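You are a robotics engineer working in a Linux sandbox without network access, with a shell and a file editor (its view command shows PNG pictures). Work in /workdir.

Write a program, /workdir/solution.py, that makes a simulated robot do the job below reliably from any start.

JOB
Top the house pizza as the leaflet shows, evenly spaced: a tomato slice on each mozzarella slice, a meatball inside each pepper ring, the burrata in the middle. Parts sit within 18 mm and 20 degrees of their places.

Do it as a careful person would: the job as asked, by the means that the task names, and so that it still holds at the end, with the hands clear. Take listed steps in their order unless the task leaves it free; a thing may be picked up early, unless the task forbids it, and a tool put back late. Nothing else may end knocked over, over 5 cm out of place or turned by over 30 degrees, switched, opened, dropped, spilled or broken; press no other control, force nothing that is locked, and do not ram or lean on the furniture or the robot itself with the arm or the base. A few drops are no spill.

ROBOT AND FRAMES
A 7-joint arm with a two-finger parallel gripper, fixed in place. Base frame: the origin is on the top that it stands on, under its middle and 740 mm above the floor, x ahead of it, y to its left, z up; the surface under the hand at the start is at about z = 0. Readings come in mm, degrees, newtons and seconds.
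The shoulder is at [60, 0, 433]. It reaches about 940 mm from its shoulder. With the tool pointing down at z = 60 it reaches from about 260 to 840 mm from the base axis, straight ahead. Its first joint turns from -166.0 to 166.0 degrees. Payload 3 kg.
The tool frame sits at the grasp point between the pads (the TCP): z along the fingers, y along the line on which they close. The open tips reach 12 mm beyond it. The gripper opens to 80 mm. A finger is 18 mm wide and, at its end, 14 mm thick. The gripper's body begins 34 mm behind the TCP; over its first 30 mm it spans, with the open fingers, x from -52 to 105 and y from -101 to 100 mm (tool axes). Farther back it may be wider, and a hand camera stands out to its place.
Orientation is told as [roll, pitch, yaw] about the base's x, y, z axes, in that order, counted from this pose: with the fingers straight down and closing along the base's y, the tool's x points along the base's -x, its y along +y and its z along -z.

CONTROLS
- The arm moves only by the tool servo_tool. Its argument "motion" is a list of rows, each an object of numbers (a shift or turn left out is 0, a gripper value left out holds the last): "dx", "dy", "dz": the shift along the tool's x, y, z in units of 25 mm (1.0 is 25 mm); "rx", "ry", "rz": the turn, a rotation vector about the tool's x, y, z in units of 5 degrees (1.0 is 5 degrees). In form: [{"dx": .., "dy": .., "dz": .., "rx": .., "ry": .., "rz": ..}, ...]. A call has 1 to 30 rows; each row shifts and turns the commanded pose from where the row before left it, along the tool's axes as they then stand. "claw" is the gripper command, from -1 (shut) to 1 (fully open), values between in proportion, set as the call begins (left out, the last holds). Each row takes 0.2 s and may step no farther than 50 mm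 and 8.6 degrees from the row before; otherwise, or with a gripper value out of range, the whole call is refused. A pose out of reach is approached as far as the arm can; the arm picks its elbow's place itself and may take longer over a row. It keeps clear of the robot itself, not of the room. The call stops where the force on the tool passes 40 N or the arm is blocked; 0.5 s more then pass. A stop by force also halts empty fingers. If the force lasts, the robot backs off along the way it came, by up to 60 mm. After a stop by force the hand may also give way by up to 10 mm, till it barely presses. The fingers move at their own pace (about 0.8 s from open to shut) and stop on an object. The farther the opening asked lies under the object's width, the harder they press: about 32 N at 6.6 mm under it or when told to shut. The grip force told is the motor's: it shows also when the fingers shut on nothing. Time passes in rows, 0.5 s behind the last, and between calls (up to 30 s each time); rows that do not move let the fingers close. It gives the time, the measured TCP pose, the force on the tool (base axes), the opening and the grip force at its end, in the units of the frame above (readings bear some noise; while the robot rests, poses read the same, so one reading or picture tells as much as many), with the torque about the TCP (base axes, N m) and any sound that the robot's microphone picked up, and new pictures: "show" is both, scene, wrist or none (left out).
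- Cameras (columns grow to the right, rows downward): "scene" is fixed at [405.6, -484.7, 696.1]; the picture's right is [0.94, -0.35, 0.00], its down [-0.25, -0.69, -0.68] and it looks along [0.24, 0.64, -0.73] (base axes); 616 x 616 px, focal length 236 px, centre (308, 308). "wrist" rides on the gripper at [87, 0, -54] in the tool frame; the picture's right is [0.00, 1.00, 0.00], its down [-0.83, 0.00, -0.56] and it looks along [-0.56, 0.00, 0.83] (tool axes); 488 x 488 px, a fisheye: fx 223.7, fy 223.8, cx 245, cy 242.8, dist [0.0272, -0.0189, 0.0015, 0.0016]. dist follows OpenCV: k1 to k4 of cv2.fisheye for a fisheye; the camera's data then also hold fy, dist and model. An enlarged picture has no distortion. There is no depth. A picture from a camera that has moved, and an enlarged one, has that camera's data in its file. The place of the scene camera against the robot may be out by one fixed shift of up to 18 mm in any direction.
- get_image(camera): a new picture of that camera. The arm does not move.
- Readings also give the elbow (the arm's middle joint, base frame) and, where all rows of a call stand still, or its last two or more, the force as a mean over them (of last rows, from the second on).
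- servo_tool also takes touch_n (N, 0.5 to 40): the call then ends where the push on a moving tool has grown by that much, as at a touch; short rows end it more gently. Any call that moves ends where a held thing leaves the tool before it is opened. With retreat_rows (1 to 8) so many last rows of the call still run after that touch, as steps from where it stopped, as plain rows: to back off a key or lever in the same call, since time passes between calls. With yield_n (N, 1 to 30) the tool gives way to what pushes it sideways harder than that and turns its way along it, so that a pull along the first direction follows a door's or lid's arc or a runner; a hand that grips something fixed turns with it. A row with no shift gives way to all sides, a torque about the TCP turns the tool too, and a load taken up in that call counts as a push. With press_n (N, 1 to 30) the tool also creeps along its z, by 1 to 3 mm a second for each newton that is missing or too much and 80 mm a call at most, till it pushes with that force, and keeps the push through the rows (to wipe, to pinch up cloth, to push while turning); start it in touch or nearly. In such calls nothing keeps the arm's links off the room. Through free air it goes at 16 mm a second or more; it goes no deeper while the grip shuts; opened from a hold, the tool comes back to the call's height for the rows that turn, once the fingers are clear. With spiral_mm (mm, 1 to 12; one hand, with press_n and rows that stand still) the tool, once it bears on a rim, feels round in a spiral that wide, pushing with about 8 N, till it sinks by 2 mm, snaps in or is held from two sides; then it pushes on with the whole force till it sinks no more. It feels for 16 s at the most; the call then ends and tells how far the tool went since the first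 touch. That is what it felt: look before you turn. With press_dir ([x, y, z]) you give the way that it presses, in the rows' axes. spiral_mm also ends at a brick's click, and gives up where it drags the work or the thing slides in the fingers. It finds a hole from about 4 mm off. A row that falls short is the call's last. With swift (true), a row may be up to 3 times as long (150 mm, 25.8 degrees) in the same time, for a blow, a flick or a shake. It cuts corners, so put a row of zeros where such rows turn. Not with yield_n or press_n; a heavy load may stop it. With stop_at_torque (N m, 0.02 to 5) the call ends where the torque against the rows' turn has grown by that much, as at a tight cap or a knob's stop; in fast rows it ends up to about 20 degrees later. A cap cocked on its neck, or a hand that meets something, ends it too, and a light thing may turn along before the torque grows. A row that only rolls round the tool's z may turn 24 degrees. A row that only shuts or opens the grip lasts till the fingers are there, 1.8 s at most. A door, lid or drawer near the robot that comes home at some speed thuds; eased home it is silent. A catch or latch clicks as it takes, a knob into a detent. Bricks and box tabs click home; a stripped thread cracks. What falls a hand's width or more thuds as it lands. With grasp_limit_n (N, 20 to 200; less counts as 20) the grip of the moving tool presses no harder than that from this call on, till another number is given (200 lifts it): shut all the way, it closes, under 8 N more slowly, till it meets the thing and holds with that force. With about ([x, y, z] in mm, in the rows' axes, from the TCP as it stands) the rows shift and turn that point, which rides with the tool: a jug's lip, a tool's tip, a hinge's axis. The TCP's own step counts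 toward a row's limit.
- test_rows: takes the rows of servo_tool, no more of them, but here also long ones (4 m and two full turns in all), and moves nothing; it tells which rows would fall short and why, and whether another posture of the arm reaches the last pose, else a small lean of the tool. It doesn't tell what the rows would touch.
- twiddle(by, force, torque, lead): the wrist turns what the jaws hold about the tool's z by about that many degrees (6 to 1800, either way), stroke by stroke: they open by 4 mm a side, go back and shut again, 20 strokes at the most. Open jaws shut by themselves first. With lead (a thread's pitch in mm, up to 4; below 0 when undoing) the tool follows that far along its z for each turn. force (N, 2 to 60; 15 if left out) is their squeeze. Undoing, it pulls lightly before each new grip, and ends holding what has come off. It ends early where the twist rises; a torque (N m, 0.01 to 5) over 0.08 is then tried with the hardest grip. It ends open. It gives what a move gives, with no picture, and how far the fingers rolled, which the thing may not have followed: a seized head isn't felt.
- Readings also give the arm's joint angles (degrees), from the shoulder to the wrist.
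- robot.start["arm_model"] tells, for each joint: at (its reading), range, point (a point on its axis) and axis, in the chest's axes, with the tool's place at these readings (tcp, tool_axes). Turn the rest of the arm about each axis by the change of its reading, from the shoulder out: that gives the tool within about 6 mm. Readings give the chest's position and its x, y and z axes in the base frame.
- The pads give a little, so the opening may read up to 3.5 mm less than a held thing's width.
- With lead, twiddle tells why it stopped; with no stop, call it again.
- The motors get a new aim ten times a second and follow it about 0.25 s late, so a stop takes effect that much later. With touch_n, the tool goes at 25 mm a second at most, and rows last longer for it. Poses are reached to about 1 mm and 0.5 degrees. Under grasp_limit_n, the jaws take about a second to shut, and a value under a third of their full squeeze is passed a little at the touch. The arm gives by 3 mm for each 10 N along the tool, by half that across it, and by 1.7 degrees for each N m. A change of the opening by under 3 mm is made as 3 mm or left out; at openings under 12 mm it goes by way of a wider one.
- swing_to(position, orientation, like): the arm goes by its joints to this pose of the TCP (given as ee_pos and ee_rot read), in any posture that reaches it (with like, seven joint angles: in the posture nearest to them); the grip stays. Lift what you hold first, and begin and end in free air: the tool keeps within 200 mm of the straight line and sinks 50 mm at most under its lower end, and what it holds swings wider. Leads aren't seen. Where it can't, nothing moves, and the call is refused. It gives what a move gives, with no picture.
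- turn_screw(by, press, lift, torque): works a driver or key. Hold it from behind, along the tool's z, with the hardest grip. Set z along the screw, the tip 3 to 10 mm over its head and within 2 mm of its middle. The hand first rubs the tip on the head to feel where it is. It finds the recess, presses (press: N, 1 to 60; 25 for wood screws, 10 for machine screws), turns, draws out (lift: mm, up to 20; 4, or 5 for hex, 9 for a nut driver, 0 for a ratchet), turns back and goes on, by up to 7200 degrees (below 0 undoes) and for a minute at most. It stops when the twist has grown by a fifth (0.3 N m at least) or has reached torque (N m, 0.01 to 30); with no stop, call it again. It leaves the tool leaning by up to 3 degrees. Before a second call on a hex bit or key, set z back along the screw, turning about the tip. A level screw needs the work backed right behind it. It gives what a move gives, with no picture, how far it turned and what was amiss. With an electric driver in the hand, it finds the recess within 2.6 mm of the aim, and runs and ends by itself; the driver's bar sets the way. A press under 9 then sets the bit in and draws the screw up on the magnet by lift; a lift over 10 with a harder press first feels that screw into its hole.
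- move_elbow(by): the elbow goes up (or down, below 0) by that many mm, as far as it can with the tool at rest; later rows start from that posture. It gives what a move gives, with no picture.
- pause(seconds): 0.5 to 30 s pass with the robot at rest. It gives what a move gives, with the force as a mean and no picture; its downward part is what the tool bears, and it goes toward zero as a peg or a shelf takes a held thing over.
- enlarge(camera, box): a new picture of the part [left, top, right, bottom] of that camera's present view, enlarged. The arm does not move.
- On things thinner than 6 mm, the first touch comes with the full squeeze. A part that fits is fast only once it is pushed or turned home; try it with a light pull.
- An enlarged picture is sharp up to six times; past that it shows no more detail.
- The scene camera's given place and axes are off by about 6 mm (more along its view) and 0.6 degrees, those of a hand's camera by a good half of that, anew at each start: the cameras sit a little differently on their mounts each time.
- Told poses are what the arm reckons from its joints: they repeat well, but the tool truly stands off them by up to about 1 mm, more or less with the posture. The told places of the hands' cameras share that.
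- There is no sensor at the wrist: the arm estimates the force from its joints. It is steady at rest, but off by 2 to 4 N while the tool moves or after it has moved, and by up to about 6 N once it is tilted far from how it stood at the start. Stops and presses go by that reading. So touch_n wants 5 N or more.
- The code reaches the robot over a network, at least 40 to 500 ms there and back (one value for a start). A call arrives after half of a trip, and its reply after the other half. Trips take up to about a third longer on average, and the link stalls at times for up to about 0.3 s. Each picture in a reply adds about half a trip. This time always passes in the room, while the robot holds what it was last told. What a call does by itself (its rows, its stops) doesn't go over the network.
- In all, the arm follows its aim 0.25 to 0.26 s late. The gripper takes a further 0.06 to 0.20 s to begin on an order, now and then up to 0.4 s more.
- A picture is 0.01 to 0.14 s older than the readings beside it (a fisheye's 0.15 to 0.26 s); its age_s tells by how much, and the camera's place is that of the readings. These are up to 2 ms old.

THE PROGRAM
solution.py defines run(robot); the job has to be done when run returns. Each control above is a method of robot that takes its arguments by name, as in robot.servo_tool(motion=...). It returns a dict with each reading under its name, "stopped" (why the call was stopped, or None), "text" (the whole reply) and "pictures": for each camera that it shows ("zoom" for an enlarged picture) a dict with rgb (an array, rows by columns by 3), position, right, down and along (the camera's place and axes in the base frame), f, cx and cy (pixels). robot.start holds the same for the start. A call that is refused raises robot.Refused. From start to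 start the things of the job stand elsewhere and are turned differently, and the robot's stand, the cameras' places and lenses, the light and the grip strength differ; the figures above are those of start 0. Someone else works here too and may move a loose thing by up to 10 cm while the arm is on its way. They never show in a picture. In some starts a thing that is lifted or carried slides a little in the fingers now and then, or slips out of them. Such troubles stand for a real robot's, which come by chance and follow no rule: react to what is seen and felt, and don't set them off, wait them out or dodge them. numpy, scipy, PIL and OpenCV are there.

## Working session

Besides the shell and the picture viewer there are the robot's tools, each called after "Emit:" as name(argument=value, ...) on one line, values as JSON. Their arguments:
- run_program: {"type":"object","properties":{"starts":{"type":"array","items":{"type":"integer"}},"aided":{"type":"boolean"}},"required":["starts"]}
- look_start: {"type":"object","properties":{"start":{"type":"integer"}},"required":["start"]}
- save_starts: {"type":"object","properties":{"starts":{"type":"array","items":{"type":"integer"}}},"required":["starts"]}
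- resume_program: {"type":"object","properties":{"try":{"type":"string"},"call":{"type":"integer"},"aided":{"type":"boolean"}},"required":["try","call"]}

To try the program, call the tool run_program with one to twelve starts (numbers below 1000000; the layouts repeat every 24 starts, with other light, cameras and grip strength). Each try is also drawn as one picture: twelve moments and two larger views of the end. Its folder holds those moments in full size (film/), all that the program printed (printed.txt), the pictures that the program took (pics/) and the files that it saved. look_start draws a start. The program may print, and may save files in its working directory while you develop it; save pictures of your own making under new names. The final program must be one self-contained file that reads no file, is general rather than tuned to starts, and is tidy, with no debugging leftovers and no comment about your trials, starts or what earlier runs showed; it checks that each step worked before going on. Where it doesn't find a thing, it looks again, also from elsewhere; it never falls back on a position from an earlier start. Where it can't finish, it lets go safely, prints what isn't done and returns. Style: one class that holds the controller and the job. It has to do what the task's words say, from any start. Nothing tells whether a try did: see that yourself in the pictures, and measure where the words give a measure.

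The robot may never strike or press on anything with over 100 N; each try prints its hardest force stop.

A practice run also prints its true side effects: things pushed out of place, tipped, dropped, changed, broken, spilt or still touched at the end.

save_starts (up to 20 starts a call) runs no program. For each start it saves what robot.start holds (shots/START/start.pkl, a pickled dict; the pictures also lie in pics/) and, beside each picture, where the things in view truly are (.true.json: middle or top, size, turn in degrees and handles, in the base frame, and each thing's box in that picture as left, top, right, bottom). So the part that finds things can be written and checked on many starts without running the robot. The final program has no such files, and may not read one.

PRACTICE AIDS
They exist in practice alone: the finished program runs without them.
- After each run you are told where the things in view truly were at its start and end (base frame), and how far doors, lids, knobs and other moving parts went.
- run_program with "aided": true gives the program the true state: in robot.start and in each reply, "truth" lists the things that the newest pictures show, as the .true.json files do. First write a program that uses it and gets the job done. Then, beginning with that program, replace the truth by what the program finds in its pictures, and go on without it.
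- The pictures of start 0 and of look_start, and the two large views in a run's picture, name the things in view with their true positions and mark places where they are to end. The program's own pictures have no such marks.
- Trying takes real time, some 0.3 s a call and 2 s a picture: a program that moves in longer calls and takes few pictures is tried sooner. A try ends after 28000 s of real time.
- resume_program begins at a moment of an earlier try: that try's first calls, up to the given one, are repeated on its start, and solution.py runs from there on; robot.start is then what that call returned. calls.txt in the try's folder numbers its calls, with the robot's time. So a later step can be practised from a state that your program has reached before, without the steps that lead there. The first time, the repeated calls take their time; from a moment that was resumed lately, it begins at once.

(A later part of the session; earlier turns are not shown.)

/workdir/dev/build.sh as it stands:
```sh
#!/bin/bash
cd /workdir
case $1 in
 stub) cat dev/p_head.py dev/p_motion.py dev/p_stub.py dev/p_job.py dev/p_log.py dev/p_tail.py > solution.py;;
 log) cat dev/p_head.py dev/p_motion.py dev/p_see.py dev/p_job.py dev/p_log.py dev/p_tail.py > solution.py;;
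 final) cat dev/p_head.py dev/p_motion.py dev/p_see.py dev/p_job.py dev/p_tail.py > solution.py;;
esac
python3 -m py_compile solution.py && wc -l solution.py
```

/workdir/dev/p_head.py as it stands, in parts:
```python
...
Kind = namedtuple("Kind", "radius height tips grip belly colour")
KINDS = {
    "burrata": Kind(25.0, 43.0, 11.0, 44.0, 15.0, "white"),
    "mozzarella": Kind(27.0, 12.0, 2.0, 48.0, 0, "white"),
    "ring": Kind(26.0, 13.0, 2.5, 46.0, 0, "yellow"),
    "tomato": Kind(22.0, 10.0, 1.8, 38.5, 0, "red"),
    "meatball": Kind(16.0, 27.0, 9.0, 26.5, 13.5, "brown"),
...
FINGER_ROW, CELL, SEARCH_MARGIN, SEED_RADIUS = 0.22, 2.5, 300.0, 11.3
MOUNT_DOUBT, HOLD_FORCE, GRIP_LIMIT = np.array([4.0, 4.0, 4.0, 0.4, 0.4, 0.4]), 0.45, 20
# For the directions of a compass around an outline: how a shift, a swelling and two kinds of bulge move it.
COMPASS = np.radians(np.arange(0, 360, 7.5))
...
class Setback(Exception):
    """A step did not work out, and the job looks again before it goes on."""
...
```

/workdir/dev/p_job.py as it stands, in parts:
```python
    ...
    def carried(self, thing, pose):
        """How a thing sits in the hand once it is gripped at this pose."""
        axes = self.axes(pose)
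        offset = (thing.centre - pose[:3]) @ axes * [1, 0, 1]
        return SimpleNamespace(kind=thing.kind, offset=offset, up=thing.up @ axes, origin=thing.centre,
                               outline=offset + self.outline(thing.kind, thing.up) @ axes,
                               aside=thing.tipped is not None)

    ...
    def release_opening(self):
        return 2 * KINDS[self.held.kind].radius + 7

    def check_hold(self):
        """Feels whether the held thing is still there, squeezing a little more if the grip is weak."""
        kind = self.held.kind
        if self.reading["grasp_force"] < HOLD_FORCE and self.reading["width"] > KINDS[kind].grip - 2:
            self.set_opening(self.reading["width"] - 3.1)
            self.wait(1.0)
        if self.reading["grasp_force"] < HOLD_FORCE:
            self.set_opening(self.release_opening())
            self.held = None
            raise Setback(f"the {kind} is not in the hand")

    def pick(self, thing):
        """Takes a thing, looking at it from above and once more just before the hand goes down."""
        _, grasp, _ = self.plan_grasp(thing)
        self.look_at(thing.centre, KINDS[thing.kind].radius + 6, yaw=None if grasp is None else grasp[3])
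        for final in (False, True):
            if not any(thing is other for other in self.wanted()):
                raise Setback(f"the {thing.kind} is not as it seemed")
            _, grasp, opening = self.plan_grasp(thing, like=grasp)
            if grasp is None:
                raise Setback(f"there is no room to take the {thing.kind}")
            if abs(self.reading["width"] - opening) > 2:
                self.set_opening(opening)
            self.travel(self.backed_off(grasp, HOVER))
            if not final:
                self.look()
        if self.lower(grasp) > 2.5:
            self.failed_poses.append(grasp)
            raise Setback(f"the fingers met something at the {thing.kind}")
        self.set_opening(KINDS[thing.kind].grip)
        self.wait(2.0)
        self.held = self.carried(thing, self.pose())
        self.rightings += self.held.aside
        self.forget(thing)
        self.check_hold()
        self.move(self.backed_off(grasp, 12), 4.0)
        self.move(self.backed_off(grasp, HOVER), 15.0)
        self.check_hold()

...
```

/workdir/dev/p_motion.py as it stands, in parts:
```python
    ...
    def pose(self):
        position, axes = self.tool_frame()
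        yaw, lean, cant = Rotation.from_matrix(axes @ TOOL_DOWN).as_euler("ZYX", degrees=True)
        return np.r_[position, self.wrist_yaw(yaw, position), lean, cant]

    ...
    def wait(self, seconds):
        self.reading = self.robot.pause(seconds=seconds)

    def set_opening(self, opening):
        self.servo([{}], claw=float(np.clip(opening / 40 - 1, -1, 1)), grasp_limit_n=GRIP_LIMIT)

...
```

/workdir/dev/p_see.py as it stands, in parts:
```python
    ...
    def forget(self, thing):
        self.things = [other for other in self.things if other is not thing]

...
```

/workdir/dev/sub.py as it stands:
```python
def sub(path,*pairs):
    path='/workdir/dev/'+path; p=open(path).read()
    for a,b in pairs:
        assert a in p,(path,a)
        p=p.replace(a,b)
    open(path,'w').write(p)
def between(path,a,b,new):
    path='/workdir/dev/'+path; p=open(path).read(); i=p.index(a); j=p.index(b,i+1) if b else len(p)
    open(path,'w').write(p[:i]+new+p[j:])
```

```bash
cd /workdir/dev; cp -r /workdir/dev /tmp/dev_backup_1 2>/dev/null; python3 - <<'E'
from sub import *
sub('p_head.py',
 ('Kind(27.0, 12.0, 2.0, 48.0, 0, "white")','Kind(27.0, 12.0, 2.0, 51.0, 0, "white")'),
 ('Kind(22.0, 10.0, 1.8, 38.5, 0, "red")','Kind(22.0, 10.0, 1.8, 41.0, 0, "red")'),
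 ('MOUNT_DOUBT, HOLD_FORCE, GRIP_LIMIT = np.array([4.0, 4.0, 4.0, 0.4, 0.4, 0.4]), 0.45, 20\n',
  'MOUNT_DOUBT = np.array([4.0, 4.0, 4.0, 0.4, 0.4, 0.4])\nSURE_GRIP, FAINT_GRIP = 0.45, 0.22\n'))
sub('p_motion.py',(', grasp_limit_n=GRIP_LIMIT',''))
between('p_job.py','    def check_hold(self):','    def pick(self, thing):','''    def grip_force(self):
        """The grip force; where it is faint, as on a soft slice, the mean of several readings."""
        forces = [self.reading["grasp_force"]]
        while len(forces) < 5 and np.mean(forces) < 2 * SURE_GRIP:
            self.wait(0.5)
            forces.append(self.reading["grasp_force"])
        return np.mean(forces)

    def check_hold(self):
        """Feels whether the held thing is still between the fingers."""
        if self.grip_force() < FAINT_GRIP:
            kind = self.held.kind
            self.set_opening(self.release_opening())
            self.held = None
            raise Setback(f"the {kind} is not in the hand")

    def close_on(self, thing, opening):
        """Closes the fingers just far enough to hold a thing, and tries anew if they feel too little."""
        for tighter in (0, 0, 2):
            self.set_opening(KINDS[thing.kind].grip - tighter)
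            self.wait(2.0)
            if self.grip_force() > SURE_GRIP:
                return
            self.set_opening(opening)
        self.forget(thing)
        raise Setback(f"the {thing.kind} is not between the fingers")

''')
sub('p_job.py',('''        self.set_opening(KINDS[thing.kind].grip)
        self.wait(2.0)
        self.held = self.carried(thing, self.pose())
        self.rightings += self.held.aside
        self.forget(thing)
        self.check_hold()
''','''        self.close_on(thing, opening)
        self.held = self.carried(thing, self.pose())
        self.rightings += self.held.aside
        self.forget(thing)
'''))
E
bash build.sh log
```

```text
1467 solution.py
```

Emit:
run_program(starts=[1,3,4,6,7,8], aided=true)

```text
start 1: the program ran to its end; ended at 666 s after 408 calls; force stops 0; side effects: none; picture: runs/024_start1/film.png
truly, at the start (base frame, mm): mozzarella slice middle [468.0, 425.0, 6.0], turned 170.0 degrees; mozzarella slice middle [267.0, 255.0, 18.0], turned 170.0 degrees; mozzarella slice middle [179.0, 256.0, 18.0], turned 129.0 degrees; vine tomato slice middle [355.0, 171.0, 17.0], turned -41.0 degrees; vine tomato slice middle [267.0, 169.0, 17.0], turned 17.0 degrees; vine tomato slice middle [173.0, 134.0, 17.0], turned 98.0 degrees; yellow pepper ring middle [355.0, 647.0, 19.0], turned -133.0 degrees; yellow pepper ring middle [267.0, 646.0, 19.0], turned -50.0 degrees; yellow pepper ring middle [179.0, 648.0, 19.0], turned 87.0 degrees; beef meatball middle [402.0, 730.0, 26.0], turned 168.0 degrees; beef meatball middle [287.0, 728.0, 26.0], turned -13.0 degrees; beef meatball middle [219.0, 759.0, 26.0], turned -72.0 degrees; burrata middle [145.0, 730.0, 34.0], turned 90.0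 degrees; house pizza leaflet middle [-20.0, 456.0, 133.0], turned 90.0 degrees; sauced pizza middle [255.0, 450.0, 21.0], turned 90.0 degrees; topping board middle [250.0, 450.0, 6.0], turned 90.0 degrees
truly, at the end (base frame, mm): mozzarella slice middle [184.0, 449.0, 29.0], turned 119.0 degrees; mozzarella slice middle [292.0, 512.0, 29.0], turned 171.0 degrees; mozzarella slice middle [293.0, 388.0, 29.0], turned 140.0 degrees; vine tomato slice middle [183.0, 449.0, 40.0], turned -95.0 degrees; vine tomato slice middle [292.0, 511.0, 40.0], turned 10.0 degrees; vine tomato slice middle [294.0, 387.0, 40.0], turned 97.0 degrees; yellow pepper ring middle [328.0, 450.0, 30.0], turned -51.0 degrees; yellow pepper ring middle [222.0, 388.0, 30.0], turned -94.0 degrees; yellow pepper ring middle [220.0, 512.0, 30.0], turned 94.0 degrees; beef meatball middle [329.0, 448.0, 37.0], turned 168.0 degrees; beef meatball middle [221.0, 512.0, 37.0], turned -16.0 degrees; beef meatball middle [222.0, 387.0, 37.0], turned -71.0 degrees; burrata middle [256.0, 451.0, 45.0], turned 90.0 degrees; sauced pizza middle [255.0, 450.0, 21.0], turned 90.0 degrees; topping board middle [250.0, 450.0, 6.0], turned 90.0 degrees; house pizza leaflet middle [-20.0, 456.0, 133.0], turned 90.0 degrees
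Setback: the meatball is not between the fingers.
The pizza is topped.
END bu1 mo1 mo2 mo1 ri3 ri1 ri1 to1 to3 to2 me3 me3 me2 t 665.3 cpu 36

start 3: the program ran to its end; ended at 677 s after 390 calls; force stops 0; side effects: none; picture: runs/024_start3/film.png
truly, at the start (base frame, mm): mozzarella slice middle [432.0, 1.0, 18.0], turned -69.0 degrees; mozzarella slice middle [369.0, 62.0, 18.0], turned 125.0 degrees; mozzarella slice middle [307.0, 125.0, 18.0], turned 84.0 degrees; vine tomato slice middle [488.0, -73.0, 5.0], turned 42.0 degrees; vine tomato slice middle [346.0, -47.0, 17.0], turned 129.0 degrees; vine tomato slice middle [245.0, 63.0, 17.0], turned -174.0 degrees; yellow pepper ring middle [708.0, 277.0, 19.0], turned -178.0 degrees; yellow pepper ring middle [646.0, 339.0, 19.0], turned -94.0 degrees; yellow pepper ring middle [584.0, 402.0, 19.0], turned 42.0 degrees; beef meatball middle [812.0, 261.0, 14.0], turned -66.0 degrees; beef meatball middle [718.0, 383.0, 26.0], turned -58.0 degrees; beef meatball middle [672.0, 434.0, 26.0], turned -171.0 degrees; burrata middle [581.0, 513.0, 34.0], turned 107.0 degrees; sauced pizza middle [498.0, 209.0, 21.0], turned 45.0 degrees; topping board middle [495.0, 212.0, 6.0], turned 45.0 degrees; house pizza leaflet middle [306.0, 405.0, 133.0], turned 44.0 degrees
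truly, at the end (base frame, mm): mozzarella slice middle [448.0, 258.0, 29.0], turned -123.0 degrees; mozzarella slice middle [569.0, 227.0, 29.0], turned 116.0 degrees; mozzarella slice middle [481.0, 138.0, 29.0], turned 88.0 degrees; vine tomato slice middle [447.0, 257.0, 40.0], turned -7.0 degrees; vine tomato slice middle [570.0, 226.0, 40.0], turned 124.0 degrees; vine tomato slice middle [480.0, 138.0, 40.0], turned -168.0 degrees; yellow pepper ring middle [518.0, 278.0, 30.0], turned -153.0 degrees; yellow pepper ring middle [430.0, 190.0, 30.0], turned -137.0 degrees; yellow pepper ring middle [550.0, 157.0, 30.0], turned 106.0 degrees; beef meatball middle [550.0, 158.0, 37.0], turned -58.0 degrees; beef meatball middle [430.0, 190.0, 37.0], turned -58.0 degrees; beef meatball middle [517.0, 279.0, 37.0], turned -172.0 degrees; burrata middle [498.0, 208.0, 45.0], turned 106.0 degrees; sauced pizza middle [498.0, 209.0, 21.0], turned 45.0 degrees; topping board middle [495.0, 212.0, 6.0], turned 45.0 degrees; house pizza leaflet middle [306.0, 405.0, 133.0], turned 44.0 degrees
The pizza is topped.
END bu1 mo2 mo2 mo2 ri2 ri2 ri1 to3 to2 to3 me2 me1 me1 t 677.0 cpu 34

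start 4: the program ran to its end; ended at 680 s after 402 calls; force stops 0; side effects: none; picture: runs/024_start4/film.png
truly, at the start (base frame, mm): mozzarella slice middle [515.0, 546.0, 6.0], turned 51.0 degrees; mozzarella slice middle [317.0, 305.0, 18.0], turned 170.0 degrees; mozzarella slice middle [229.0, 306.0, 18.0], turned 129.0 degrees; vine tomato slice middle [397.0, 204.0, 17.0], turned 148.0 degrees; vine tomato slice middle [317.0, 219.0, 17.0], turned 17.0 degrees; vine tomato slice middle [242.0, 203.0, 17.0], turned -147.0 degrees; yellow pepper ring middle [405.0, 697.0, 19.0], turned -133.0 degrees; yellow pepper ring middle [317.0, 696.0, 19.0], turned -50.0 degrees; yellow pepper ring middle [229.0, 698.0, 19.0], turned 87.0 degrees; beef meatball middle [486.0, 680.0, 14.0], turned 120.0 degrees; beef meatball middle [342.0, 791.0, 26.0], turned 28.0 degrees; beef meatball middle [284.0, 802.0, 26.0], turned -144.0 degrees; burrata middle [121.0, 768.0, 25.0], turned 71.0 degrees
truly, at the end (base frame, mm): mozzarella slice middle [345.0, 561.0, 29.0], turned 52.0 degrees; mozzarella slice middle [345.0, 435.0, 29.0], turned -178.0 degrees; mozzarella slice middle [236.0, 497.0, 29.0], turned -167.0 degrees; vine tomato slice middle [237.0, 497.0, 40.0], turned 87.0 degrees; vine tomato slice middle [345.0, 561.0, 40.0], turned 9.0 degrees; vine tomato slice middle [346.0, 434.0, 40.0], turned -117.0 degrees; yellow pepper ring middle [272.0, 560.0, 30.0], turned 108.0 degrees; yellow pepper ring middle [272.0, 436.0, 30.0], turned -80.0 degrees; yellow pepper ring middle [380.0, 498.0, 30.0], turned 162.0 degrees; beef meatball middle [274.0, 436.0, 37.0], turned 119.0 degrees; beef meatball middle [273.0, 559.0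, 37.0], turned -81.0 degrees; beef meatball middle [383.0, 498.0, 37.0], turned -162.0 degrees; burrata middle [306.0, 499.0, 45.0], turned 70.0 degrees; sauced pizza middle [305.0, 500.0, 21.0], turned 90.0 degrees; topping board middle [300.0, 500.0, 6.0], turned 90.0 degrees; house pizza leaflet middle [17.0, 496.0, 133.0], turned 92.0 degrees
Setback: the fingers met something at the ring.
The pizza is topped.
END bu1 mo4 mo5 mo4 ri3 ri4 ri4 to5 to6 to4 me5 me6 me5 t 680.2 cpu 40

start 6: the program ran to its end; ended at 563 s after 375 calls; force stops 0; side effects: none; picture: runs/024_start6/film.png
truly, at the start (base frame, mm): mozzarella slice middle [475.0, 186.0, 13.0], turned 131.0 degrees; mozzarella slice middle [317.0, 205.0, 18.0], turned 170.0 degrees; mozzarella slice middle [229.0, 206.0, 18.0], turned 129.0 degrees; vine tomato slice middle [609.0, 162.0, 5.0], turned -121.0 degrees; vine tomato slice middle [369.0, 83.0, 17.0], turned -64.0 degrees; vine tomato slice middle [229.0, 118.0, 17.0], turned -129.0 degrees; yellow pepper ring middle [405.0, 597.0, 19.0], turned -133.0 degrees; yellow pepper ring middle [317.0, 596.0, 19.0], turned -50.0 degrees; yellow pepper ring middle [235.0, 609.0, 19.0], turned -93.0 degrees; beef meatball middle [493.0, 545.0, 14.0], turned -88.0 degrees; beef meatball middle [337.0, 678.0, 26.0], turned -13.0 degrees; beef meatball middle [275.0, 669.0, 26.0], turned 168.0 degrees; burrata middle [174.0, 706.0, 34.0], turned -41.0 degrees; sauced pizza middle [305.0, 400.0, 21.0], turned 90.0 degrees; topping board middle [300.0, 400.0, 6.0], turned 90.0 degrees
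truly, at the end (base frame, mm): mozzarella slice middle [233.0, 400.0, 29.0], turned 132.0 degrees; mozzarella slice middle [340.0, 337.0, 29.0], turned -162.0 degrees; mozzarella slice middle [341.0, 463.0, 29.0], turned 130.0 degrees; vine tomato slice middle [340.0, 463.0, 40.0], turned -107.0 degrees; vine tomato slice middle [339.0, 338.0, 40.0], turned 11.0 degrees; vine tomato slice middle [233.0, 400.0, 40.0], turned -117.0 degrees; yellow pepper ring middle [268.0, 338.0, 30.0], turned -163.0 degrees; yellow pepper ring middle [268.0, 463.0, 30.0], turned -27.0 degrees; yellow pepper ring middle [377.0, 400.0, 30.0], turned -18.0 degrees; beef meatball middle [377.0, 400.0, 37.0], turned -84.0 degrees; beef meatball middle [267.0, 339.0, 37.0], turned -14.0 degrees; beef meatball middle [267.0, 462.0, 37.0], turned 172.0 degrees; burrata middle [304.0, 399.0, 45.0], turned -42.0 degrees; sauced pizza middle [305.0, 400.0, 21.0], turned 90.0 degrees; topping board middle [300.0, 400.0, 6.0], turned 90.0 degrees; house pizza leaflet middle [22.0, 448.0, 133.0], turned 89.0 degrees
truly, parts that move: pizza flour bin lid turns from 0 (shut) to 105 (open) degrees: -0 at the start, -0 to -0 on the way, -0 at the end
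Setback: the mozzarella is not as it seemed.
The pizza is topped.
END bu1 mo0 mo1 mo1 ri1 ri0 ri1 to0 to2 to1 me2 me0 me2 t 563.4 cpu 34

start 7: the program ran to its end; ended at 615 s after 366 calls; force stops 0; side effects: none; picture: runs/024_start7/film.png
truly, at the start (base frame, mm): mozzarella slice middle [432.0, 267.0, 6.0], turned 84.0 degrees; mozzarella slice middle [267.0, 255.0, 18.0], turned 170.0 degrees; mozzarella slice middle [179.0, 256.0, 18.0], turned 129.0 degrees; vine tomato slice middle [355.0, 171.0, 17.0], turned -41.0 degrees; vine tomato slice middle [249.0, 156.0, 17.0], turned 81.0 degrees; vine tomato slice middle [179.0, 168.0, 17.0], turned -129.0 degrees; yellow pepper ring middle [355.0, 647.0, 19.0], turned -133.0 degrees; yellow pepper ring middle [267.0, 646.0, 19.0], turned -50.0 degrees; yellow pepper ring middle [179.0, 648.0, 19.0], turned 87.0 degrees; beef meatball middle [441.0, 540.0, 14.0], turned -45.0 degrees; beef meatball middle [287.0, 728.0, 26.0], turned -13.0 degrees; beef meatball middle [116.0, 675.0, 26.0], turned -175.0 degrees; burrata middle [113.0, 761.0, 34.0], turned 27.0 degrees; sauced pizza middle [255.0, 450.0, 21.0], turned 90.0 degrees; topping board middle [250.0, 450.0, 6.0], turned 90.0 degrees; house pizza leaflet middle [-40.0, 435.0, 133.0], turned 92.0 degrees
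truly, at the end (base frame, mm): mozzarella slice middle [182.0, 451.0, 29.0], turned 87.0 degrees; mozzarella slice middle [292.0, 387.0, 29.0], turned 171.0 degrees; mozzarella slice middle [291.0, 513.0, 29.0], turned 119.0 degrees; vine tomato slice middle [290.0, 513.0, 40.0], turned -41.0 degrees; vine tomato slice middle [181.0, 451.0, 40.0], turned 76.0 degrees; vine tomato slice middle [292.0, 387.0, 40.0], turned -137.0 degrees; yellow pepper ring middle [220.0, 511.0, 30.0], turned -110.0 degrees; yellow pepper ring middle [328.0, 451.0, 30.0], turned 37.0 degrees; yellow pepper ring middle [218.0, 387.0, 30.0], turned 34.0 degrees; beef meatball middle [328.0, 451.0, 37.0], turned -48.0 degrees; beef meatball middle [217.0, 388.0, 37.0], turned -8.0 degrees; beef meatball middle [220.0, 511.0, 37.0], turned -172.0 degrees; burrata middle [254.0, 450.0, 45.0], turned 33.0 degrees; sauced pizza middle [255.0, 450.0, 21.0], turned 90.0 degrees; topping board middle [250.0, 450.0, 6.0], turned 90.0 degrees; house pizza leaflet middle [-40.0, 435.0, 133.0], turned 92.0 degrees
Setback: the fingers met something at the mozzarella.
The pizza is topped.
END bu1 mo1 mo1 mo1 ri1 ri1 ri2 to2 to1 to1 me2 me1 me2 t 614.8 cpu 37

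start 8: the program ran to its end; ended at 594 s after 401 calls; force stops 0; side effects: none; picture: runs/024_start8/film.png
truly, at the start (base frame, mm): mozzarella slice middle [405.0, 206.0, 18.0], turned -24.0 degrees; mozzarella slice middle [317.0, 205.0, 18.0], turned 170.0 degrees; mozzarella slice middle [229.0, 206.0, 18.0], turned 129.0 degrees; vine tomato slice middle [520.0, 283.0, 5.0], turned 150.0 degrees; vine tomato slice middle [317.0, 119.0, 17.0], turned 17.0 degrees; vine tomato slice middle [240.0, 110.0, 17.0], turned 31.0 degrees; yellow pepper ring middle [428.0, 592.0, 19.0], turned 9.0 degrees; yellow pepper ring middle [350.0, 581.0, 19.0], turned -89.0 degrees; yellow pepper ring middle [193.0, 608.0, 19.0], turned -20.0 degrees; beef meatball middle [495.0, 656.0, 14.0], turned 85.0 degrees; beef meatball middle [337.0, 678.0, 26.0], turned -13.0 degrees; beef meatball middle [201.0, 687.0, 26.0], turned -149.0 degrees; burrata middle [121.0, 707.0, 25.0], turned -17.0 degrees; house pizza leaflet middle [8.0, 481.0, 133.0], turned 89.0 degrees
truly, at the end (base frame, mm): mozzarella slice middle [235.0, 399.0, 29.0], turned -59.0 degrees; mozzarella slice middle [341.0, 337.0, 29.0], turned -146.0 degrees; mozzarella slice middle [342.0, 462.0, 29.0], turned 130.0 degrees; vine tomato slice middle [237.0, 398.0, 40.0], turned -150.0 degrees; vine tomato slice middle [341.0, 335.0, 40.0], turned 85.0 degrees; vine tomato slice middle [343.0, 461.0, 40.0], turned 34.0 degrees; yellow pepper ring middle [270.0, 337.0, 30.0], turned -11.0 degrees; yellow pepper ring middle [270.0, 462.0, 30.0], turned -36.0 degrees; yellow pepper ring middle [376.0, 398.0, 30.0], turned 40.0 degrees; beef meatball middle [377.0, 397.0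, 37.0], turned 88.0 degrees; beef meatball middle [271.0, 338.0, 37.0], turned -13.0 degrees; beef meatball middle [271.0, 462.0, 37.0], turned -152.0 degrees; burrata middle [309.0, 396.0, 45.0], turned -24.0 degrees; sauced pizza middle [305.0, 400.0, 21.0], turned 90.0 degrees; topping board middle [300.0, 400.0, 6.0], turned 90.0 degrees; house pizza leaflet middle [8.0, 481.0, 133.0], turned 89.0 degrees
The pizza is topped.
END bu6 mo2 mo1 mo1 ri1 ri2 ri1 to4 to3 to2 me2 me3 me2 t 593.5 cpu 33
```

```bash
cd /workdir/runs; cat > ../dev/sum.sh <<'E'
#!/bin/bash
# sum.sh runprefix : anomalies
for d in /workdir/runs/$1*; do echo "== $(basename $d)"; grep -E "FORGOT|NEW|MISSED|OFF|TIPPED|PRINT|stop:|SOUND" $d/log.txt | sed 's/^ *//; s/\.0\b//g; s/, /,/g; s/stopped in row/r/; s/the force on the tool changed by as much as was asked; the commanded pos/TOUCH/' | cut -c1-${2:-110} | uniq | head -${3:-8}
grep -A1 -E "set_opening \((51|41|49|39)\.0\)" $d/log.txt | grep -oE "w=[0-9.]+ g=[0-9.]+" | sed 's/w=//; s/ g=/\//' | paste -d'>' - - | tr '\n' ' '; echo; done
E
chmod +x ../dev/sum.sh; ../dev/sum.sh 024
```

```text
== 024_start1
PRINT Setback: the meatball is not between the fingers.
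NEW <meatball [145.5,731.7,25.5]> err [0.5,-1.3,-0.5,0]
PRINT The pizza is topped.
51.0/1.2>51.0/0.4 51.2/1.1>51.2/1.3 48.3/2.6>51.0/0.6 41.1/1.3>41.1/1.1 51.0/0.1>41.4/1.3 41.3/0.8>51.4/0.1 38.6/2.4>40.6/0.5 51.4/0.0>39.0/0.0 39.5/0.0>39.2/0.1 
== 024_start3
PRINT The pizza is topped.
51.5/0.9>50.9/0.9 51.3/1.1>51.4/1.2 51.4/0.0>51.3/1.7 41.2/0.7>41.2/1.0 51.1/0.0>41.0/1.7 41.0/0.0>51.0/0.0 41.6/1.8>41.2/1.0 51.3/0.0>39.3/0.0 39.6/0.1>39.6/0.0 
== 024_start4
stop: r 4: TOUCH [404.5,696.4,38.8,180.2,8,-0.1] [61.7,78.6,5.8,50.2,-17.1,48.8,-106.5] [0.8,-0.7,3.8]
PRINT Setback: the fingers met something at the ring.
FORGOT <ring [405.6,695.1,18.5]> err [3.6,-66.9,-0.5,0]
NEW <ring [402.8,761.2,18.5]> err [0.8,-0.8,-0.5,0]
MISSED <tomato [345.4,559.3,40]> err [0.4,-1.7,0,0]
PRINT The pizza is topped.
50.1/1.7>50.1/0.7 49.8/1.9>49.8/1.1 49.8/0.8>49.8/0.8 33.6/10.3>41.1/0.3 51.3/0.0>40.5/2.2 40.2/1.1>51.3/0.1 39.9/1.9>39.9/1.4 51.0/0.0>38.7/0.1 38.7/0.0>39.0/0.1 
== 024_start6
FORGOT <mozzarella [-135.3,744,6]> err [-364.3,538,-12,0]
PRINT Setback: the mozzarella is not as it seemed.
PRINT The pizza is topped.
51.2/0.5>51.2/0.6 50.7/1.5>50.7/1.6 51.0/1.3>51.0/1.5 41.2/1.3>41.2/1.5 51.2/0.0>40.3/1.5 40.3/1.2>51.5/0.1 40.3/1.4>40.3/1.5 51.5/0.0>38.9/0.0 39.2/0.1>38.9/0.0 
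== 024_start7
OFF <mozzarella [430.1,268.7,12]> err [-1.9,1.7,6,0]
OFF <mozzarella [430.4,268.5,12]> err [-1.6,1.5,6,0]
OFF <mozzarella [430,268.6,12]> err [-2,1.6,6,0]
OFF <mozzarella [430.6,268.2,12]> err [-1.4,1.2,6,0]
stop: r 6: TOUCH [178.9,258.2,36,90.1,8.2,-0.3] [74,35.2,-5.2,160.8,0.9,-8.3,-21.4] [-1.5,0,0.6]
PRINT Setback: the fingers met something at the mozzarella.
PRINT The pizza is topped.
49.3/2.0>49.6/1.3 50.7/1.0>50.7/1.7 50.0/1.3>49.6/1.5 40.1/0.9>39.8/1.3 51.0/0.1>40.1/0.9 40.1/1.7>51.3/0.1 40.1/1.7>40.1/1.4 51.0/0.1>38.8/0.1 38.8/0.1>38.8/0.0 
== 024_start8
PRINT The pizza is topped.
51.0/0.4>51.0/1.1 51.2/1.2>51.2/0.5 51.7/1.8>51.0/1.1 40.9/0.1>41.2/0.3 51.0/0.3>41.4/1.2 41.2/0.6>51.2/0.1 39.3/2.0>39.3/2.3 51.2/0.0>39.1/0.2 38.6/0.1>39.1/0.1 
```

Emit:
run_program(starts=[11,12,13,15,16,17], aided=true)

```text
start 11: the program ran to its end; ended at 610 s after 400 calls; force stops 0; side effects: none; picture: runs/025_start11/film.png
truly, at the start (base frame, mm): mozzarella slice middle [346.0, 209.0, 18.0], turned -166.0 degrees; mozzarella slice middle [267.0, 255.0, 18.0], turned 170.0 degrees; mozzarella slice middle [179.0, 256.0, 18.0], turned 129.0 degrees; vine tomato slice middle [531.0, 270.0, 5.0], turned 74.0 degrees; vine tomato slice middle [267.0, 169.0, 17.0], turned 17.0 degrees; vine tomato slice middle [179.0, 168.0, 17.0], turned -129.0 degrees; yellow pepper ring middle [355.0, 647.0, 19.0], turned -133.0 degrees; yellow pepper ring middle [267.0, 646.0, 19.0], turned -50.0 degrees; yellow pepper ring middle [169.0, 660.0, 19.0], turned -6.0 degrees; beef meatball middle [425.0, 734.0, 14.0], turned -174.0 degrees; beef meatball middle [287.0, 728.0, 26.0], turned -13.0 degrees; beef meatball middle [219.0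, 732.0, 26.0], turned -126.0 degrees; burrata middle [145.0, 730.0, 34.0], turned 90.0 degrees; sauced pizza middle [255.0, 450.0, 21.0], turned 90.0 degrees; topping board middle [250.0, 450.0, 6.0], turned 90.0 degrees
truly, at the end (base frame, mm): mozzarella slice middle [185.0, 450.0, 29.0], turned 141.0 degrees; mozzarella slice middle [293.0, 513.0, 29.0], turned 157.0 degrees; mozzarella slice middle [293.0, 388.0, 29.0], turned 140.0 degrees; vine tomato slice middle [185.0, 448.0, 40.0], turned 67.0 degrees; vine tomato slice middle [293.0, 512.0, 40.0], turned 10.0 degrees; vine tomato slice middle [293.0, 387.0, 40.0], turned -137.0 degrees; yellow pepper ring middle [221.0, 512.0, 30.0], turned -111.0 degrees; yellow pepper ring middle [222.0, 388.0, 30.0], turned -94.0 degrees; yellow pepper ring middle [329.0, 450.0, 30.0], turned 62.0 degrees; beef meatball middle [329.0, 448.0, 37.0], turned -174.0 degrees; beef meatball middle [222.0, 389.0, 37.0], turned -17.0 degrees; beef meatball middle [223.0, 513.0, 37.0], turned -127.0 degrees; burrata middle [257.0, 451.0, 45.0], turned 92.0 degrees; sauced pizza middle [255.0, 450.0, 21.0], turned 90.0 degrees; topping board middle [250.0, 450.0, 6.0], turned 90.0 degrees; house pizza leaflet middle [-35.0, 524.0, 133.0], turned 91.0 degrees
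Setback: the mozzarella is not between the fingers.
The pizza is topped.
END bu2 mo2 mo2 mo2 ri3 ri2 ri2 to3 to2 to2 me3 me3 me4 t 610.0 cpu 36

start 12: the program ran to its end; ended at 560 s after 358 calls; force stops 0; side effects: none; picture: runs/025_start12/film.png
truly, at the start (base frame, mm): mozzarella slice middle [454.0, 279.0, 6.0], turned -44.0 degrees; mozzarella slice middle [267.0, 205.0, 18.0], turned 170.0 degrees; mozzarella slice middle [179.0, 206.0, 18.0], turned 129.0 degrees; vine tomato slice middle [362.0, 138.0, 17.0], turned -96.0 degrees; vine tomato slice middle [279.0, 106.0, 17.0], turned 4.0 degrees; vine tomato slice middle [213.0, 82.0, 17.0], turned -72.0 degrees; yellow pepper ring middle [355.0, 597.0, 19.0], turned -133.0 degrees; yellow pepper ring middle [267.0, 596.0, 19.0], turned -50.0 degrees; yellow pepper ring middle [179.0, 598.0, 19.0], turned 87.0 degrees; beef meatball middle [432.0, 654.0, 14.0], turned 13.0 degrees; beef meatball middle [287.0, 678.0, 26.0], turned -13.0 degrees; beef meatball middle [219.0, 682.0, 26.0], turned -126.0 degrees; burrata middle [119.0, 707.0, 34.0], turned -80.0 degrees; house pizza leaflet middle [-30.0, 437.0, 133.0], turned 93.0 degrees; sauced pizza middle [255.0, 400.0, 21.0], turned 90.0 degrees; topping board middle [250.0, 400.0, 6.0], turned 90.0 degrees
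truly, at the end (base frame, mm): mozzarella slice middle [185.0, 399.0, 29.0], turned -80.0 degrees; mozzarella slice middle [292.0, 338.0, 29.0], turned -162.0 degrees; mozzarella slice middle [292.0, 461.0, 29.0], turned 129.0 degrees; vine tomato slice middle [186.0, 399.0, 40.0], turned -147.0 degrees; vine tomato slice middle [291.0, 460.0, 40.0], turned 5.0 degrees; vine tomato slice middle [293.0, 337.0, 40.0], turned -101.0 degrees; yellow pepper ring middle [220.0, 338.0, 30.0], turned -163.0 degrees; yellow pepper ring middle [329.0, 400.0, 30.0], turned -147.0 degrees; yellow pepper ring middle [219.0, 462.0, 30.0], turned 102.0 degrees; beef meatball middle [330.0, 399.0, 37.0], turned 12.0 degrees; beef meatball middle [220.0, 462.0, 37.0], turned -10.0 degrees; beef meatball middle [221.0, 338.0, 37.0], turned -128.0 degrees; burrata middle [256.0, 400.0, 45.0], turned -82.0 degrees; sauced pizza middle [255.0, 400.0, 21.0], turned 90.0 degrees; topping board middle [250.0, 400.0, 6.0], turned 90.0 degrees; house pizza leaflet middle [-30.0, 437.0, 133.0], turned 93.0 degrees
The pizza is topped.
END bu1 mo2 mo1 mo2 ri1 ri2 ri0 to3 to2 to2 me2 me3 me1 t 560.3 cpu 36

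start 13: the program ran to its end; ended at 632 s after 387 calls; force stops 0; side effects: none; picture: runs/025_start13/film.png
truly, at the start (base frame, mm): mozzarella slice middle [470.0, 402.0, 6.0], turned -62.0 degrees; mozzarella slice middle [267.0, 305.0, 18.0], turned 170.0 degrees; mozzarella slice middle [179.0, 306.0, 18.0], turned 129.0 degrees; vine tomato slice middle [362.0, 258.0, 17.0], turned 68.0 degrees; vine tomato slice middle [267.0, 219.0, 17.0], turned 17.0 degrees; vine tomato slice middle [169.0, 209.0, 17.0], turned -95.0 degrees; yellow pepper ring middle [355.0, 697.0, 19.0], turned -133.0 degrees; yellow pepper ring middle [267.0, 696.0, 19.0], turned -49.0 degrees; yellow pepper ring middle [128.0, 710.0, 19.0], turned 163.0 degrees; beef meatball middle [439.0, 583.0, 14.0], turned 24.0 degrees; beef meatball middle [287.0, 778.0, 26.0], turned -13.0 degrees; beef meatball middle [219.0, 782.0, 26.0], turned -126.0 degrees; burrata middle [148.0, 793.0, 34.0], turned -88.0 degrees; house pizza leaflet middle [-25.0, 433.0, 133.0], turned 91.0 degrees; sauced pizza middle [255.0, 500.0, 21.0], turned 90.0 degrees; topping board middle [250.0, 500.0, 6.0], turned 90.0 degrees
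truly, at the end (base frame, mm): mozzarella slice middle [183.0, 500.0, 29.0], turned -113.0 degrees; mozzarella slice middle [292.0, 437.0, 29.0], turned -177.0 degrees; mozzarella slice middle [292.0, 562.0, 29.0], turned 115.0 degrees; vine tomato slice middle [182.0, 501.0, 40.0], turned 1.0 degrees; vine tomato slice middle [291.0, 562.0, 40.0], turned 10.0 degrees; vine tomato slice middle [291.0, 438.0, 40.0], turned -108.0 degrees; yellow pepper ring middle [219.0, 562.0, 30.0], turned -103.0 degrees; yellow pepper ring middle [328.0, 501.0, 30.0], turned 26.0 degrees; yellow pepper ring middle [219.0, 437.0, 30.0], turned 118.0 degrees; beef meatball middle [328.0, 501.0, 37.0], turned 21.0 degrees; beef meatball middle [220.0, 561.0, 37.0], turned 2.0 degrees; beef meatball middle [219.0, 437.0, 37.0], turned -128.0 degrees; burrata middle [255.0, 499.0, 45.0], turned -92.0 degrees; sauced pizza middle [255.0, 500.0, 21.0], turned 90.0 degrees; topping board middle [250.0, 500.0, 6.0], turned 90.0 degrees; house pizza leaflet middle [-25.0, 433.0, 133.0], turned 91.0 degrees
The pizza is topped.
END bu1 mo0 mo1 mo1 ri1 ri1 ri0 to1 to0 to0 me1 me1 me2 t 631.4 cpu 36

start 15: the program ran to its end; ended at 747 s after 418 calls; force stops 0; side effects: none; picture: runs/025_start15/film.png
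truly, at the start (base frame, mm): mozzarella slice middle [344.0, 283.0, 18.0], turned -174.0 degrees; mozzarella slice middle [267.0, 305.0, 18.0], turned 170.0 degrees; mozzarella slice middle [179.0, 306.0, 18.0], turned 129.0 degrees; vine tomato slice middle [503.0, 316.0, 5.0], turned -73.0 degrees; vine tomato slice middle [359.0, 195.0, 17.0], turned 22.0 degrees; vine tomato slice middle [179.0, 218.0, 17.0], turned -129.0 degrees; yellow pepper ring middle [355.0, 697.0, 19.0], turned -133.0 degrees; yellow pepper ring middle [267.0, 696.0, 19.0], turned -50.0 degrees; yellow pepper ring middle [179.0, 698.0, 19.0], turned 87.0 degrees; beef meatball middle [433.0, 709.0, 14.0], turned 26.0 degrees; beef meatball middle [284.0, 805.0, 26.0], turned 57.0 degrees; beef meatball middle [226.0, 799.0, 26.0], turned -56.0 degrees; burrata middle [127.0, 780.0, 34.0], turned -26.0 degrees; house pizza leaflet middle [-22.0, 529.0, 133.0], turned 91.0 degrees; sauced pizza middle [255.0, 500.0, 21.0], turned 90.0 degrees; topping board middle [250.0, 500.0, 6.0], turned 90.0 degrees
truly, at the end (base frame, mm): mozzarella slice middle [290.0, 562.0, 29.0], turned -177.0 degrees; mozzarella slice middle [291.0, 437.0, 29.0], turned -177.0 degrees; mozzarella slice middle [184.0, 500.0, 29.0], turned -173.0 degrees; vine tomato slice middle [184.0, 501.0, 40.0], turned -118.0 degrees; vine tomato slice middle [289.0, 563.0, 40.0], turned 22.0 degrees; vine tomato slice middle [291.0, 438.0, 40.0], turned -150.0 degrees; yellow pepper ring middle [219.0, 562.0, 30.0], turned -110.0 degrees; yellow pepper ring middle [219.0, 437.0, 30.0], turned -95.0 degrees; yellow pepper ring middle [327.0, 501.0, 30.0], turned 155.0 degrees; beef meatball middle [328.0, 500.0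, 37.0], turned 25.0 degrees; beef meatball middle [217.0, 562.0, 37.0], turned -46.0 degrees; beef meatball middle [219.0, 437.0, 37.0], turned -59.0 degrees; burrata middle [255.0, 501.0, 45.0], turned -25.0 degrees; sauced pizza middle [255.0, 500.0, 21.0], turned 90.0 degrees; topping board middle [250.0, 500.0, 6.0], turned 90.0 degrees; house pizza leaflet middle [-22.0, 529.0, 133.0], turned 91.0 degrees
Setback: the tomato is not between the fingers.
The pizza is topped.
END bu1 mo1 mo1 mo1 ri1 ri1 ri0 to1 to0 to2 me1 me1 me2 t 746.4 cpu 39

start 16: the program ran to its end; ended at 722 s after 414 calls; force stops 0; side effects: none; picture: runs/025_start16/film.png
truly, at the start (base frame, mm): mozzarella slice middle [362.0, -54.0, 18.0], turned 119.0 degrees; mozzarella slice middle [369.0, 62.0, 18.0], turned 125.0 degrees; mozzarella slice middle [307.0, 125.0, 18.0], turned 84.0 degrees; vine tomato slice middle [550.0, -129.0, 5.0], turned 132.0 degrees; vine tomato slice middle [308.0, 2.0, 17.0], turned -28.0 degrees; vine tomato slice middle [220.0, 36.0, 17.0], turned -25.0 degrees; yellow pepper ring middle [708.0, 277.0, 19.0], turned -178.0 degrees; yellow pepper ring middle [646.0, 339.0, 19.0], turned -94.0 degrees; yellow pepper ring middle [584.0, 402.0, 19.0], turned 42.0 degrees; beef meatball middle [815.0, 268.0, 14.0], turned -149.0 degrees; beef meatball middle [718.0, 383.0, 26.0], turned -58.0 degrees; beef meatball middle [580.0, 540.0, 14.0], turned 153.0 degrees; burrata middle [619.0, 484.0, 34.0], turned 45.0 degrees; sauced pizza middle [498.0, 209.0, 21.0], turned 45.0 degrees; topping board middle [495.0, 212.0, 6.0], turned 45.0 degrees
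truly, at the end (base frame, mm): mozzarella slice middle [447.0, 260.0, 29.0], turned 73.0 degrees; mozzarella slice middle [568.0, 227.0, 29.0], turned 115.0 degrees; mozzarella slice middle [480.0, 140.0, 29.0], turned 84.0 degrees; vine tomato slice middle [480.0, 140.0, 40.0], turned 135.0 degrees; vine tomato slice middle [567.0, 228.0, 40.0], turned -27.0 degrees; vine tomato slice middle [447.0, 260.0, 40.0], turned -10.0 degrees; yellow pepper ring middle [516.0, 279.0, 30.0], turned -152.0 degrees; yellow pepper ring middle [547.0, 157.0, 30.0], turned -21.0 degrees; yellow pepper ring middle [429.0, 190.0, 30.0], turned -8.0 degrees; beef meatball middle [547.0, 158.0, 37.0], turned -154.0 degrees; beef meatball middle [428.0, 191.0, 37.0], turned -58.0 degrees; beef meatball middle [515.0, 280.0, 37.0], turned 136.0 degrees; burrata middle [498.0, 209.0, 45.0], turned 53.0 degrees; sauced pizza middle [498.0, 209.0, 21.0], turned 45.0 degrees; topping board middle [495.0, 212.0, 6.0], turned 45.0 degrees; house pizza leaflet middle [295.0, 405.0, 133.0], turned 46.0 degrees
Setback: the burrata is not in the hand.
Setback: the fingers met something at the tomato.
The pizza is topped.
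END bu0 mo0 mo1 mo1 ri1 ri2 ri1 to0 to1 to1 me1 me2 me2 t 721.6 cpu 40

start 17: the program ran to its end; ended at 661 s after 377 calls; force stops 0; side effects: none; picture: runs/025_start17/film.png
truly, at the start (base frame, mm): mozzarella slice middle [460.0, 247.0, 16.0], turned 118.0 degrees; mozzarella slice middle [317.0, 255.0, 18.0], turned 170.0 degrees; mozzarella slice middle [229.0, 256.0, 18.0], turned 129.0 degrees; vine tomato slice middle [451.0, 155.0, 17.0], turned 30.0 degrees; vine tomato slice middle [317.0, 169.0, 17.0], turned 17.0 degrees; vine tomato slice middle [229.0, 168.0, 17.0], turned -129.0 degrees; yellow pepper ring middle [405.0, 647.0, 19.0], turned -133.0 degrees; yellow pepper ring middle [317.0, 646.0, 19.0], turned -50.0 degrees; yellow pepper ring middle [211.0, 650.0, 19.0], turned 80.0 degrees; beef meatball middle [483.0, 495.0, 14.0], turned 129.0 degrees; beef meatball middle [334.0, 758.0, 26.0], turned 66.0 degrees; beef meatball middle [269.0, 732.0, 26.0], turned -126.0 degrees; burrata middle [148.0, 762.0, 34.0], turned -79.0 degrees; house pizza leaflet middle [22.0, 448.0, 133.0], turned 90.0 degrees; sauced pizza middle [305.0, 450.0, 21.0], turned 90.0 degrees; topping board middle [300.0, 450.0, 6.0], turned 90.0 degrees
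truly, at the end (base frame, mm): mozzarella slice middle [342.0, 387.0, 29.0], turned 85.0 degrees; mozzarella slice middle [233.0, 450.0, 29.0], turned 119.0 degrees; mozzarella slice middle [342.0, 512.0, 29.0], turned 130.0 degrees; vine tomato slice middle [341.0, 512.0, 40.0], turned 37.0 degrees; vine tomato slice middle [341.0, 388.0, 40.0], turned 24.0 degrees; vine tomato slice middle [233.0, 451.0, 40.0], turned -126.0 degrees; yellow pepper ring middle [376.0, 450.0, 30.0], turned 137.0 degrees; yellow pepper ring middle [269.0, 387.0, 30.0], turned -86.0 degrees; yellow pepper ring middle [270.0, 512.0, 30.0], turned 94.0 degrees; beef meatball middle [377.0, 451.0, 37.0], turned 129.0 degrees; beef meatball middle [269.0, 513.0, 37.0], turned 51.0 degrees; beef meatball middle [269.0, 388.0, 37.0], turned -127.0 degrees; burrata middle [306.0, 450.0, 45.0], turned -79.0 degrees; sauced pizza middle [305.0, 450.0, 21.0], turned 90.0 degrees; topping board middle [300.0, 450.0, 6.0], turned 90.0 degrees; house pizza leaflet middle [22.0, 448.0, 133.0], turned 90.0 degrees
The pizza is topped.
END bu1 mo0 mo1 mo1 ri1 ri1 ri1 to1 to0 to0 me0 me1 me1 t 660.5 cpu 34
```

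```bash
cd /workdir/runs; sed -i 's/^grep -A1 -E "set_opening.*$/grep -A1 -E "set_opening \\((51|41|49|39)\\.0\\)" $d\/log.txt | grep -B1 "wait (2.0)" | grep -oE "w=[0-9.]+ g=[0-9.]+" | sed "s\/w=\/\/; s\/ g=\/\\\\\/\/" | paste -d">" - - | tr "\\n" " "; echo; done/' ../dev/sum.sh; ../dev/sum.sh 025
```

```text
== 025_start11
PRINT Setback: the mozzarella is not between the fingers.
NEW <mozzarella [255.7,236.6,18]> err [0.7,-0.4,0,0]
PRINT The pizza is topped.
51.0/2.9>50.4/1.0 49.8/1.5>49.8/1.0 50.7/0.1>50.7/0.1 50.7/0.1>50.7/0.1 48.6/0.0>48.6/0.1 51.3/1.4>51.0/1.1 40.2/21.2>41.4/0.9 41.1/2.1>40.5/1.5 41.1/1.2>40.8/1.4 
== 025_start12
PRINT The pizza is topped.
50.4/1.1>50.1/1.4 50.1/1.4>50.1/0.6 49.9/1.5>49.9/1.0 39.8/1.5>39.8/1.4 41.4/1.4>41.2/0.7 40.7/2.3>40.2/1.1 
== 025_start13
PRINT The pizza is topped.
51.5/0.9>51.1/0.8 50.5/2.2>49.9/1.4 51.5/1.4>51.1/0.7 41.5/1.1>40.9/0.4 41.2/1.7>41.2/0.7 41.2/0.1>40.9/1.3 
== 025_start15
PRINT Setback: the tomato is not between the fingers.
NEW <tomato [446.6,392.4,5]> err [-0.4,0.4,-0,0]
PRINT The pizza is topped.
51.3/1.6>51.1/1.1 51.6/1.3>51.3/0.6 50.5/6.2>51.3/0.6 41.5/0.9>41.4/0.8 41.0/1.4>40.9/1.2 40.9/0.1>40.9/0.1 40.9/0.0>40.9/0.0 38.9/0.1>38.9/0.0 41.4/0.7>41.2/1.2 
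== 025_start16
stop: r 6: the held thing left the tool; the commanded pose is now the measured one [506.7,229.1,131.2,66.3,-0
SOUND: ['heard: thud']
PRINT Setback: the burrata is not in the hand.
NEW <burrata [520.4,265,44.5]> err [-3.6,-6,-0.5,0]
PRINT Setback: the fingers met something at the tomato.
PRINT The pizza is topped.
48.7/3.3>51.2/0.4 48.7/4.0>51.2/1.2 48.4/2.9>51.0/1.0 40.9/1.1>40.9/0.7 41.2/0.9>41.2/0.8 43.7/0.0>40.9/1.1 
== 025_start17
PRINT The pizza is topped.
51.4/1.6>51.4/0.9 50.7/0.9>50.7/1.2 51.1/1.3>51.1/0.5 40.3/1.3>40.3/1.4 34.8/9.7>41.4/1.9 41.1/0.1>41.1/1.1 
```

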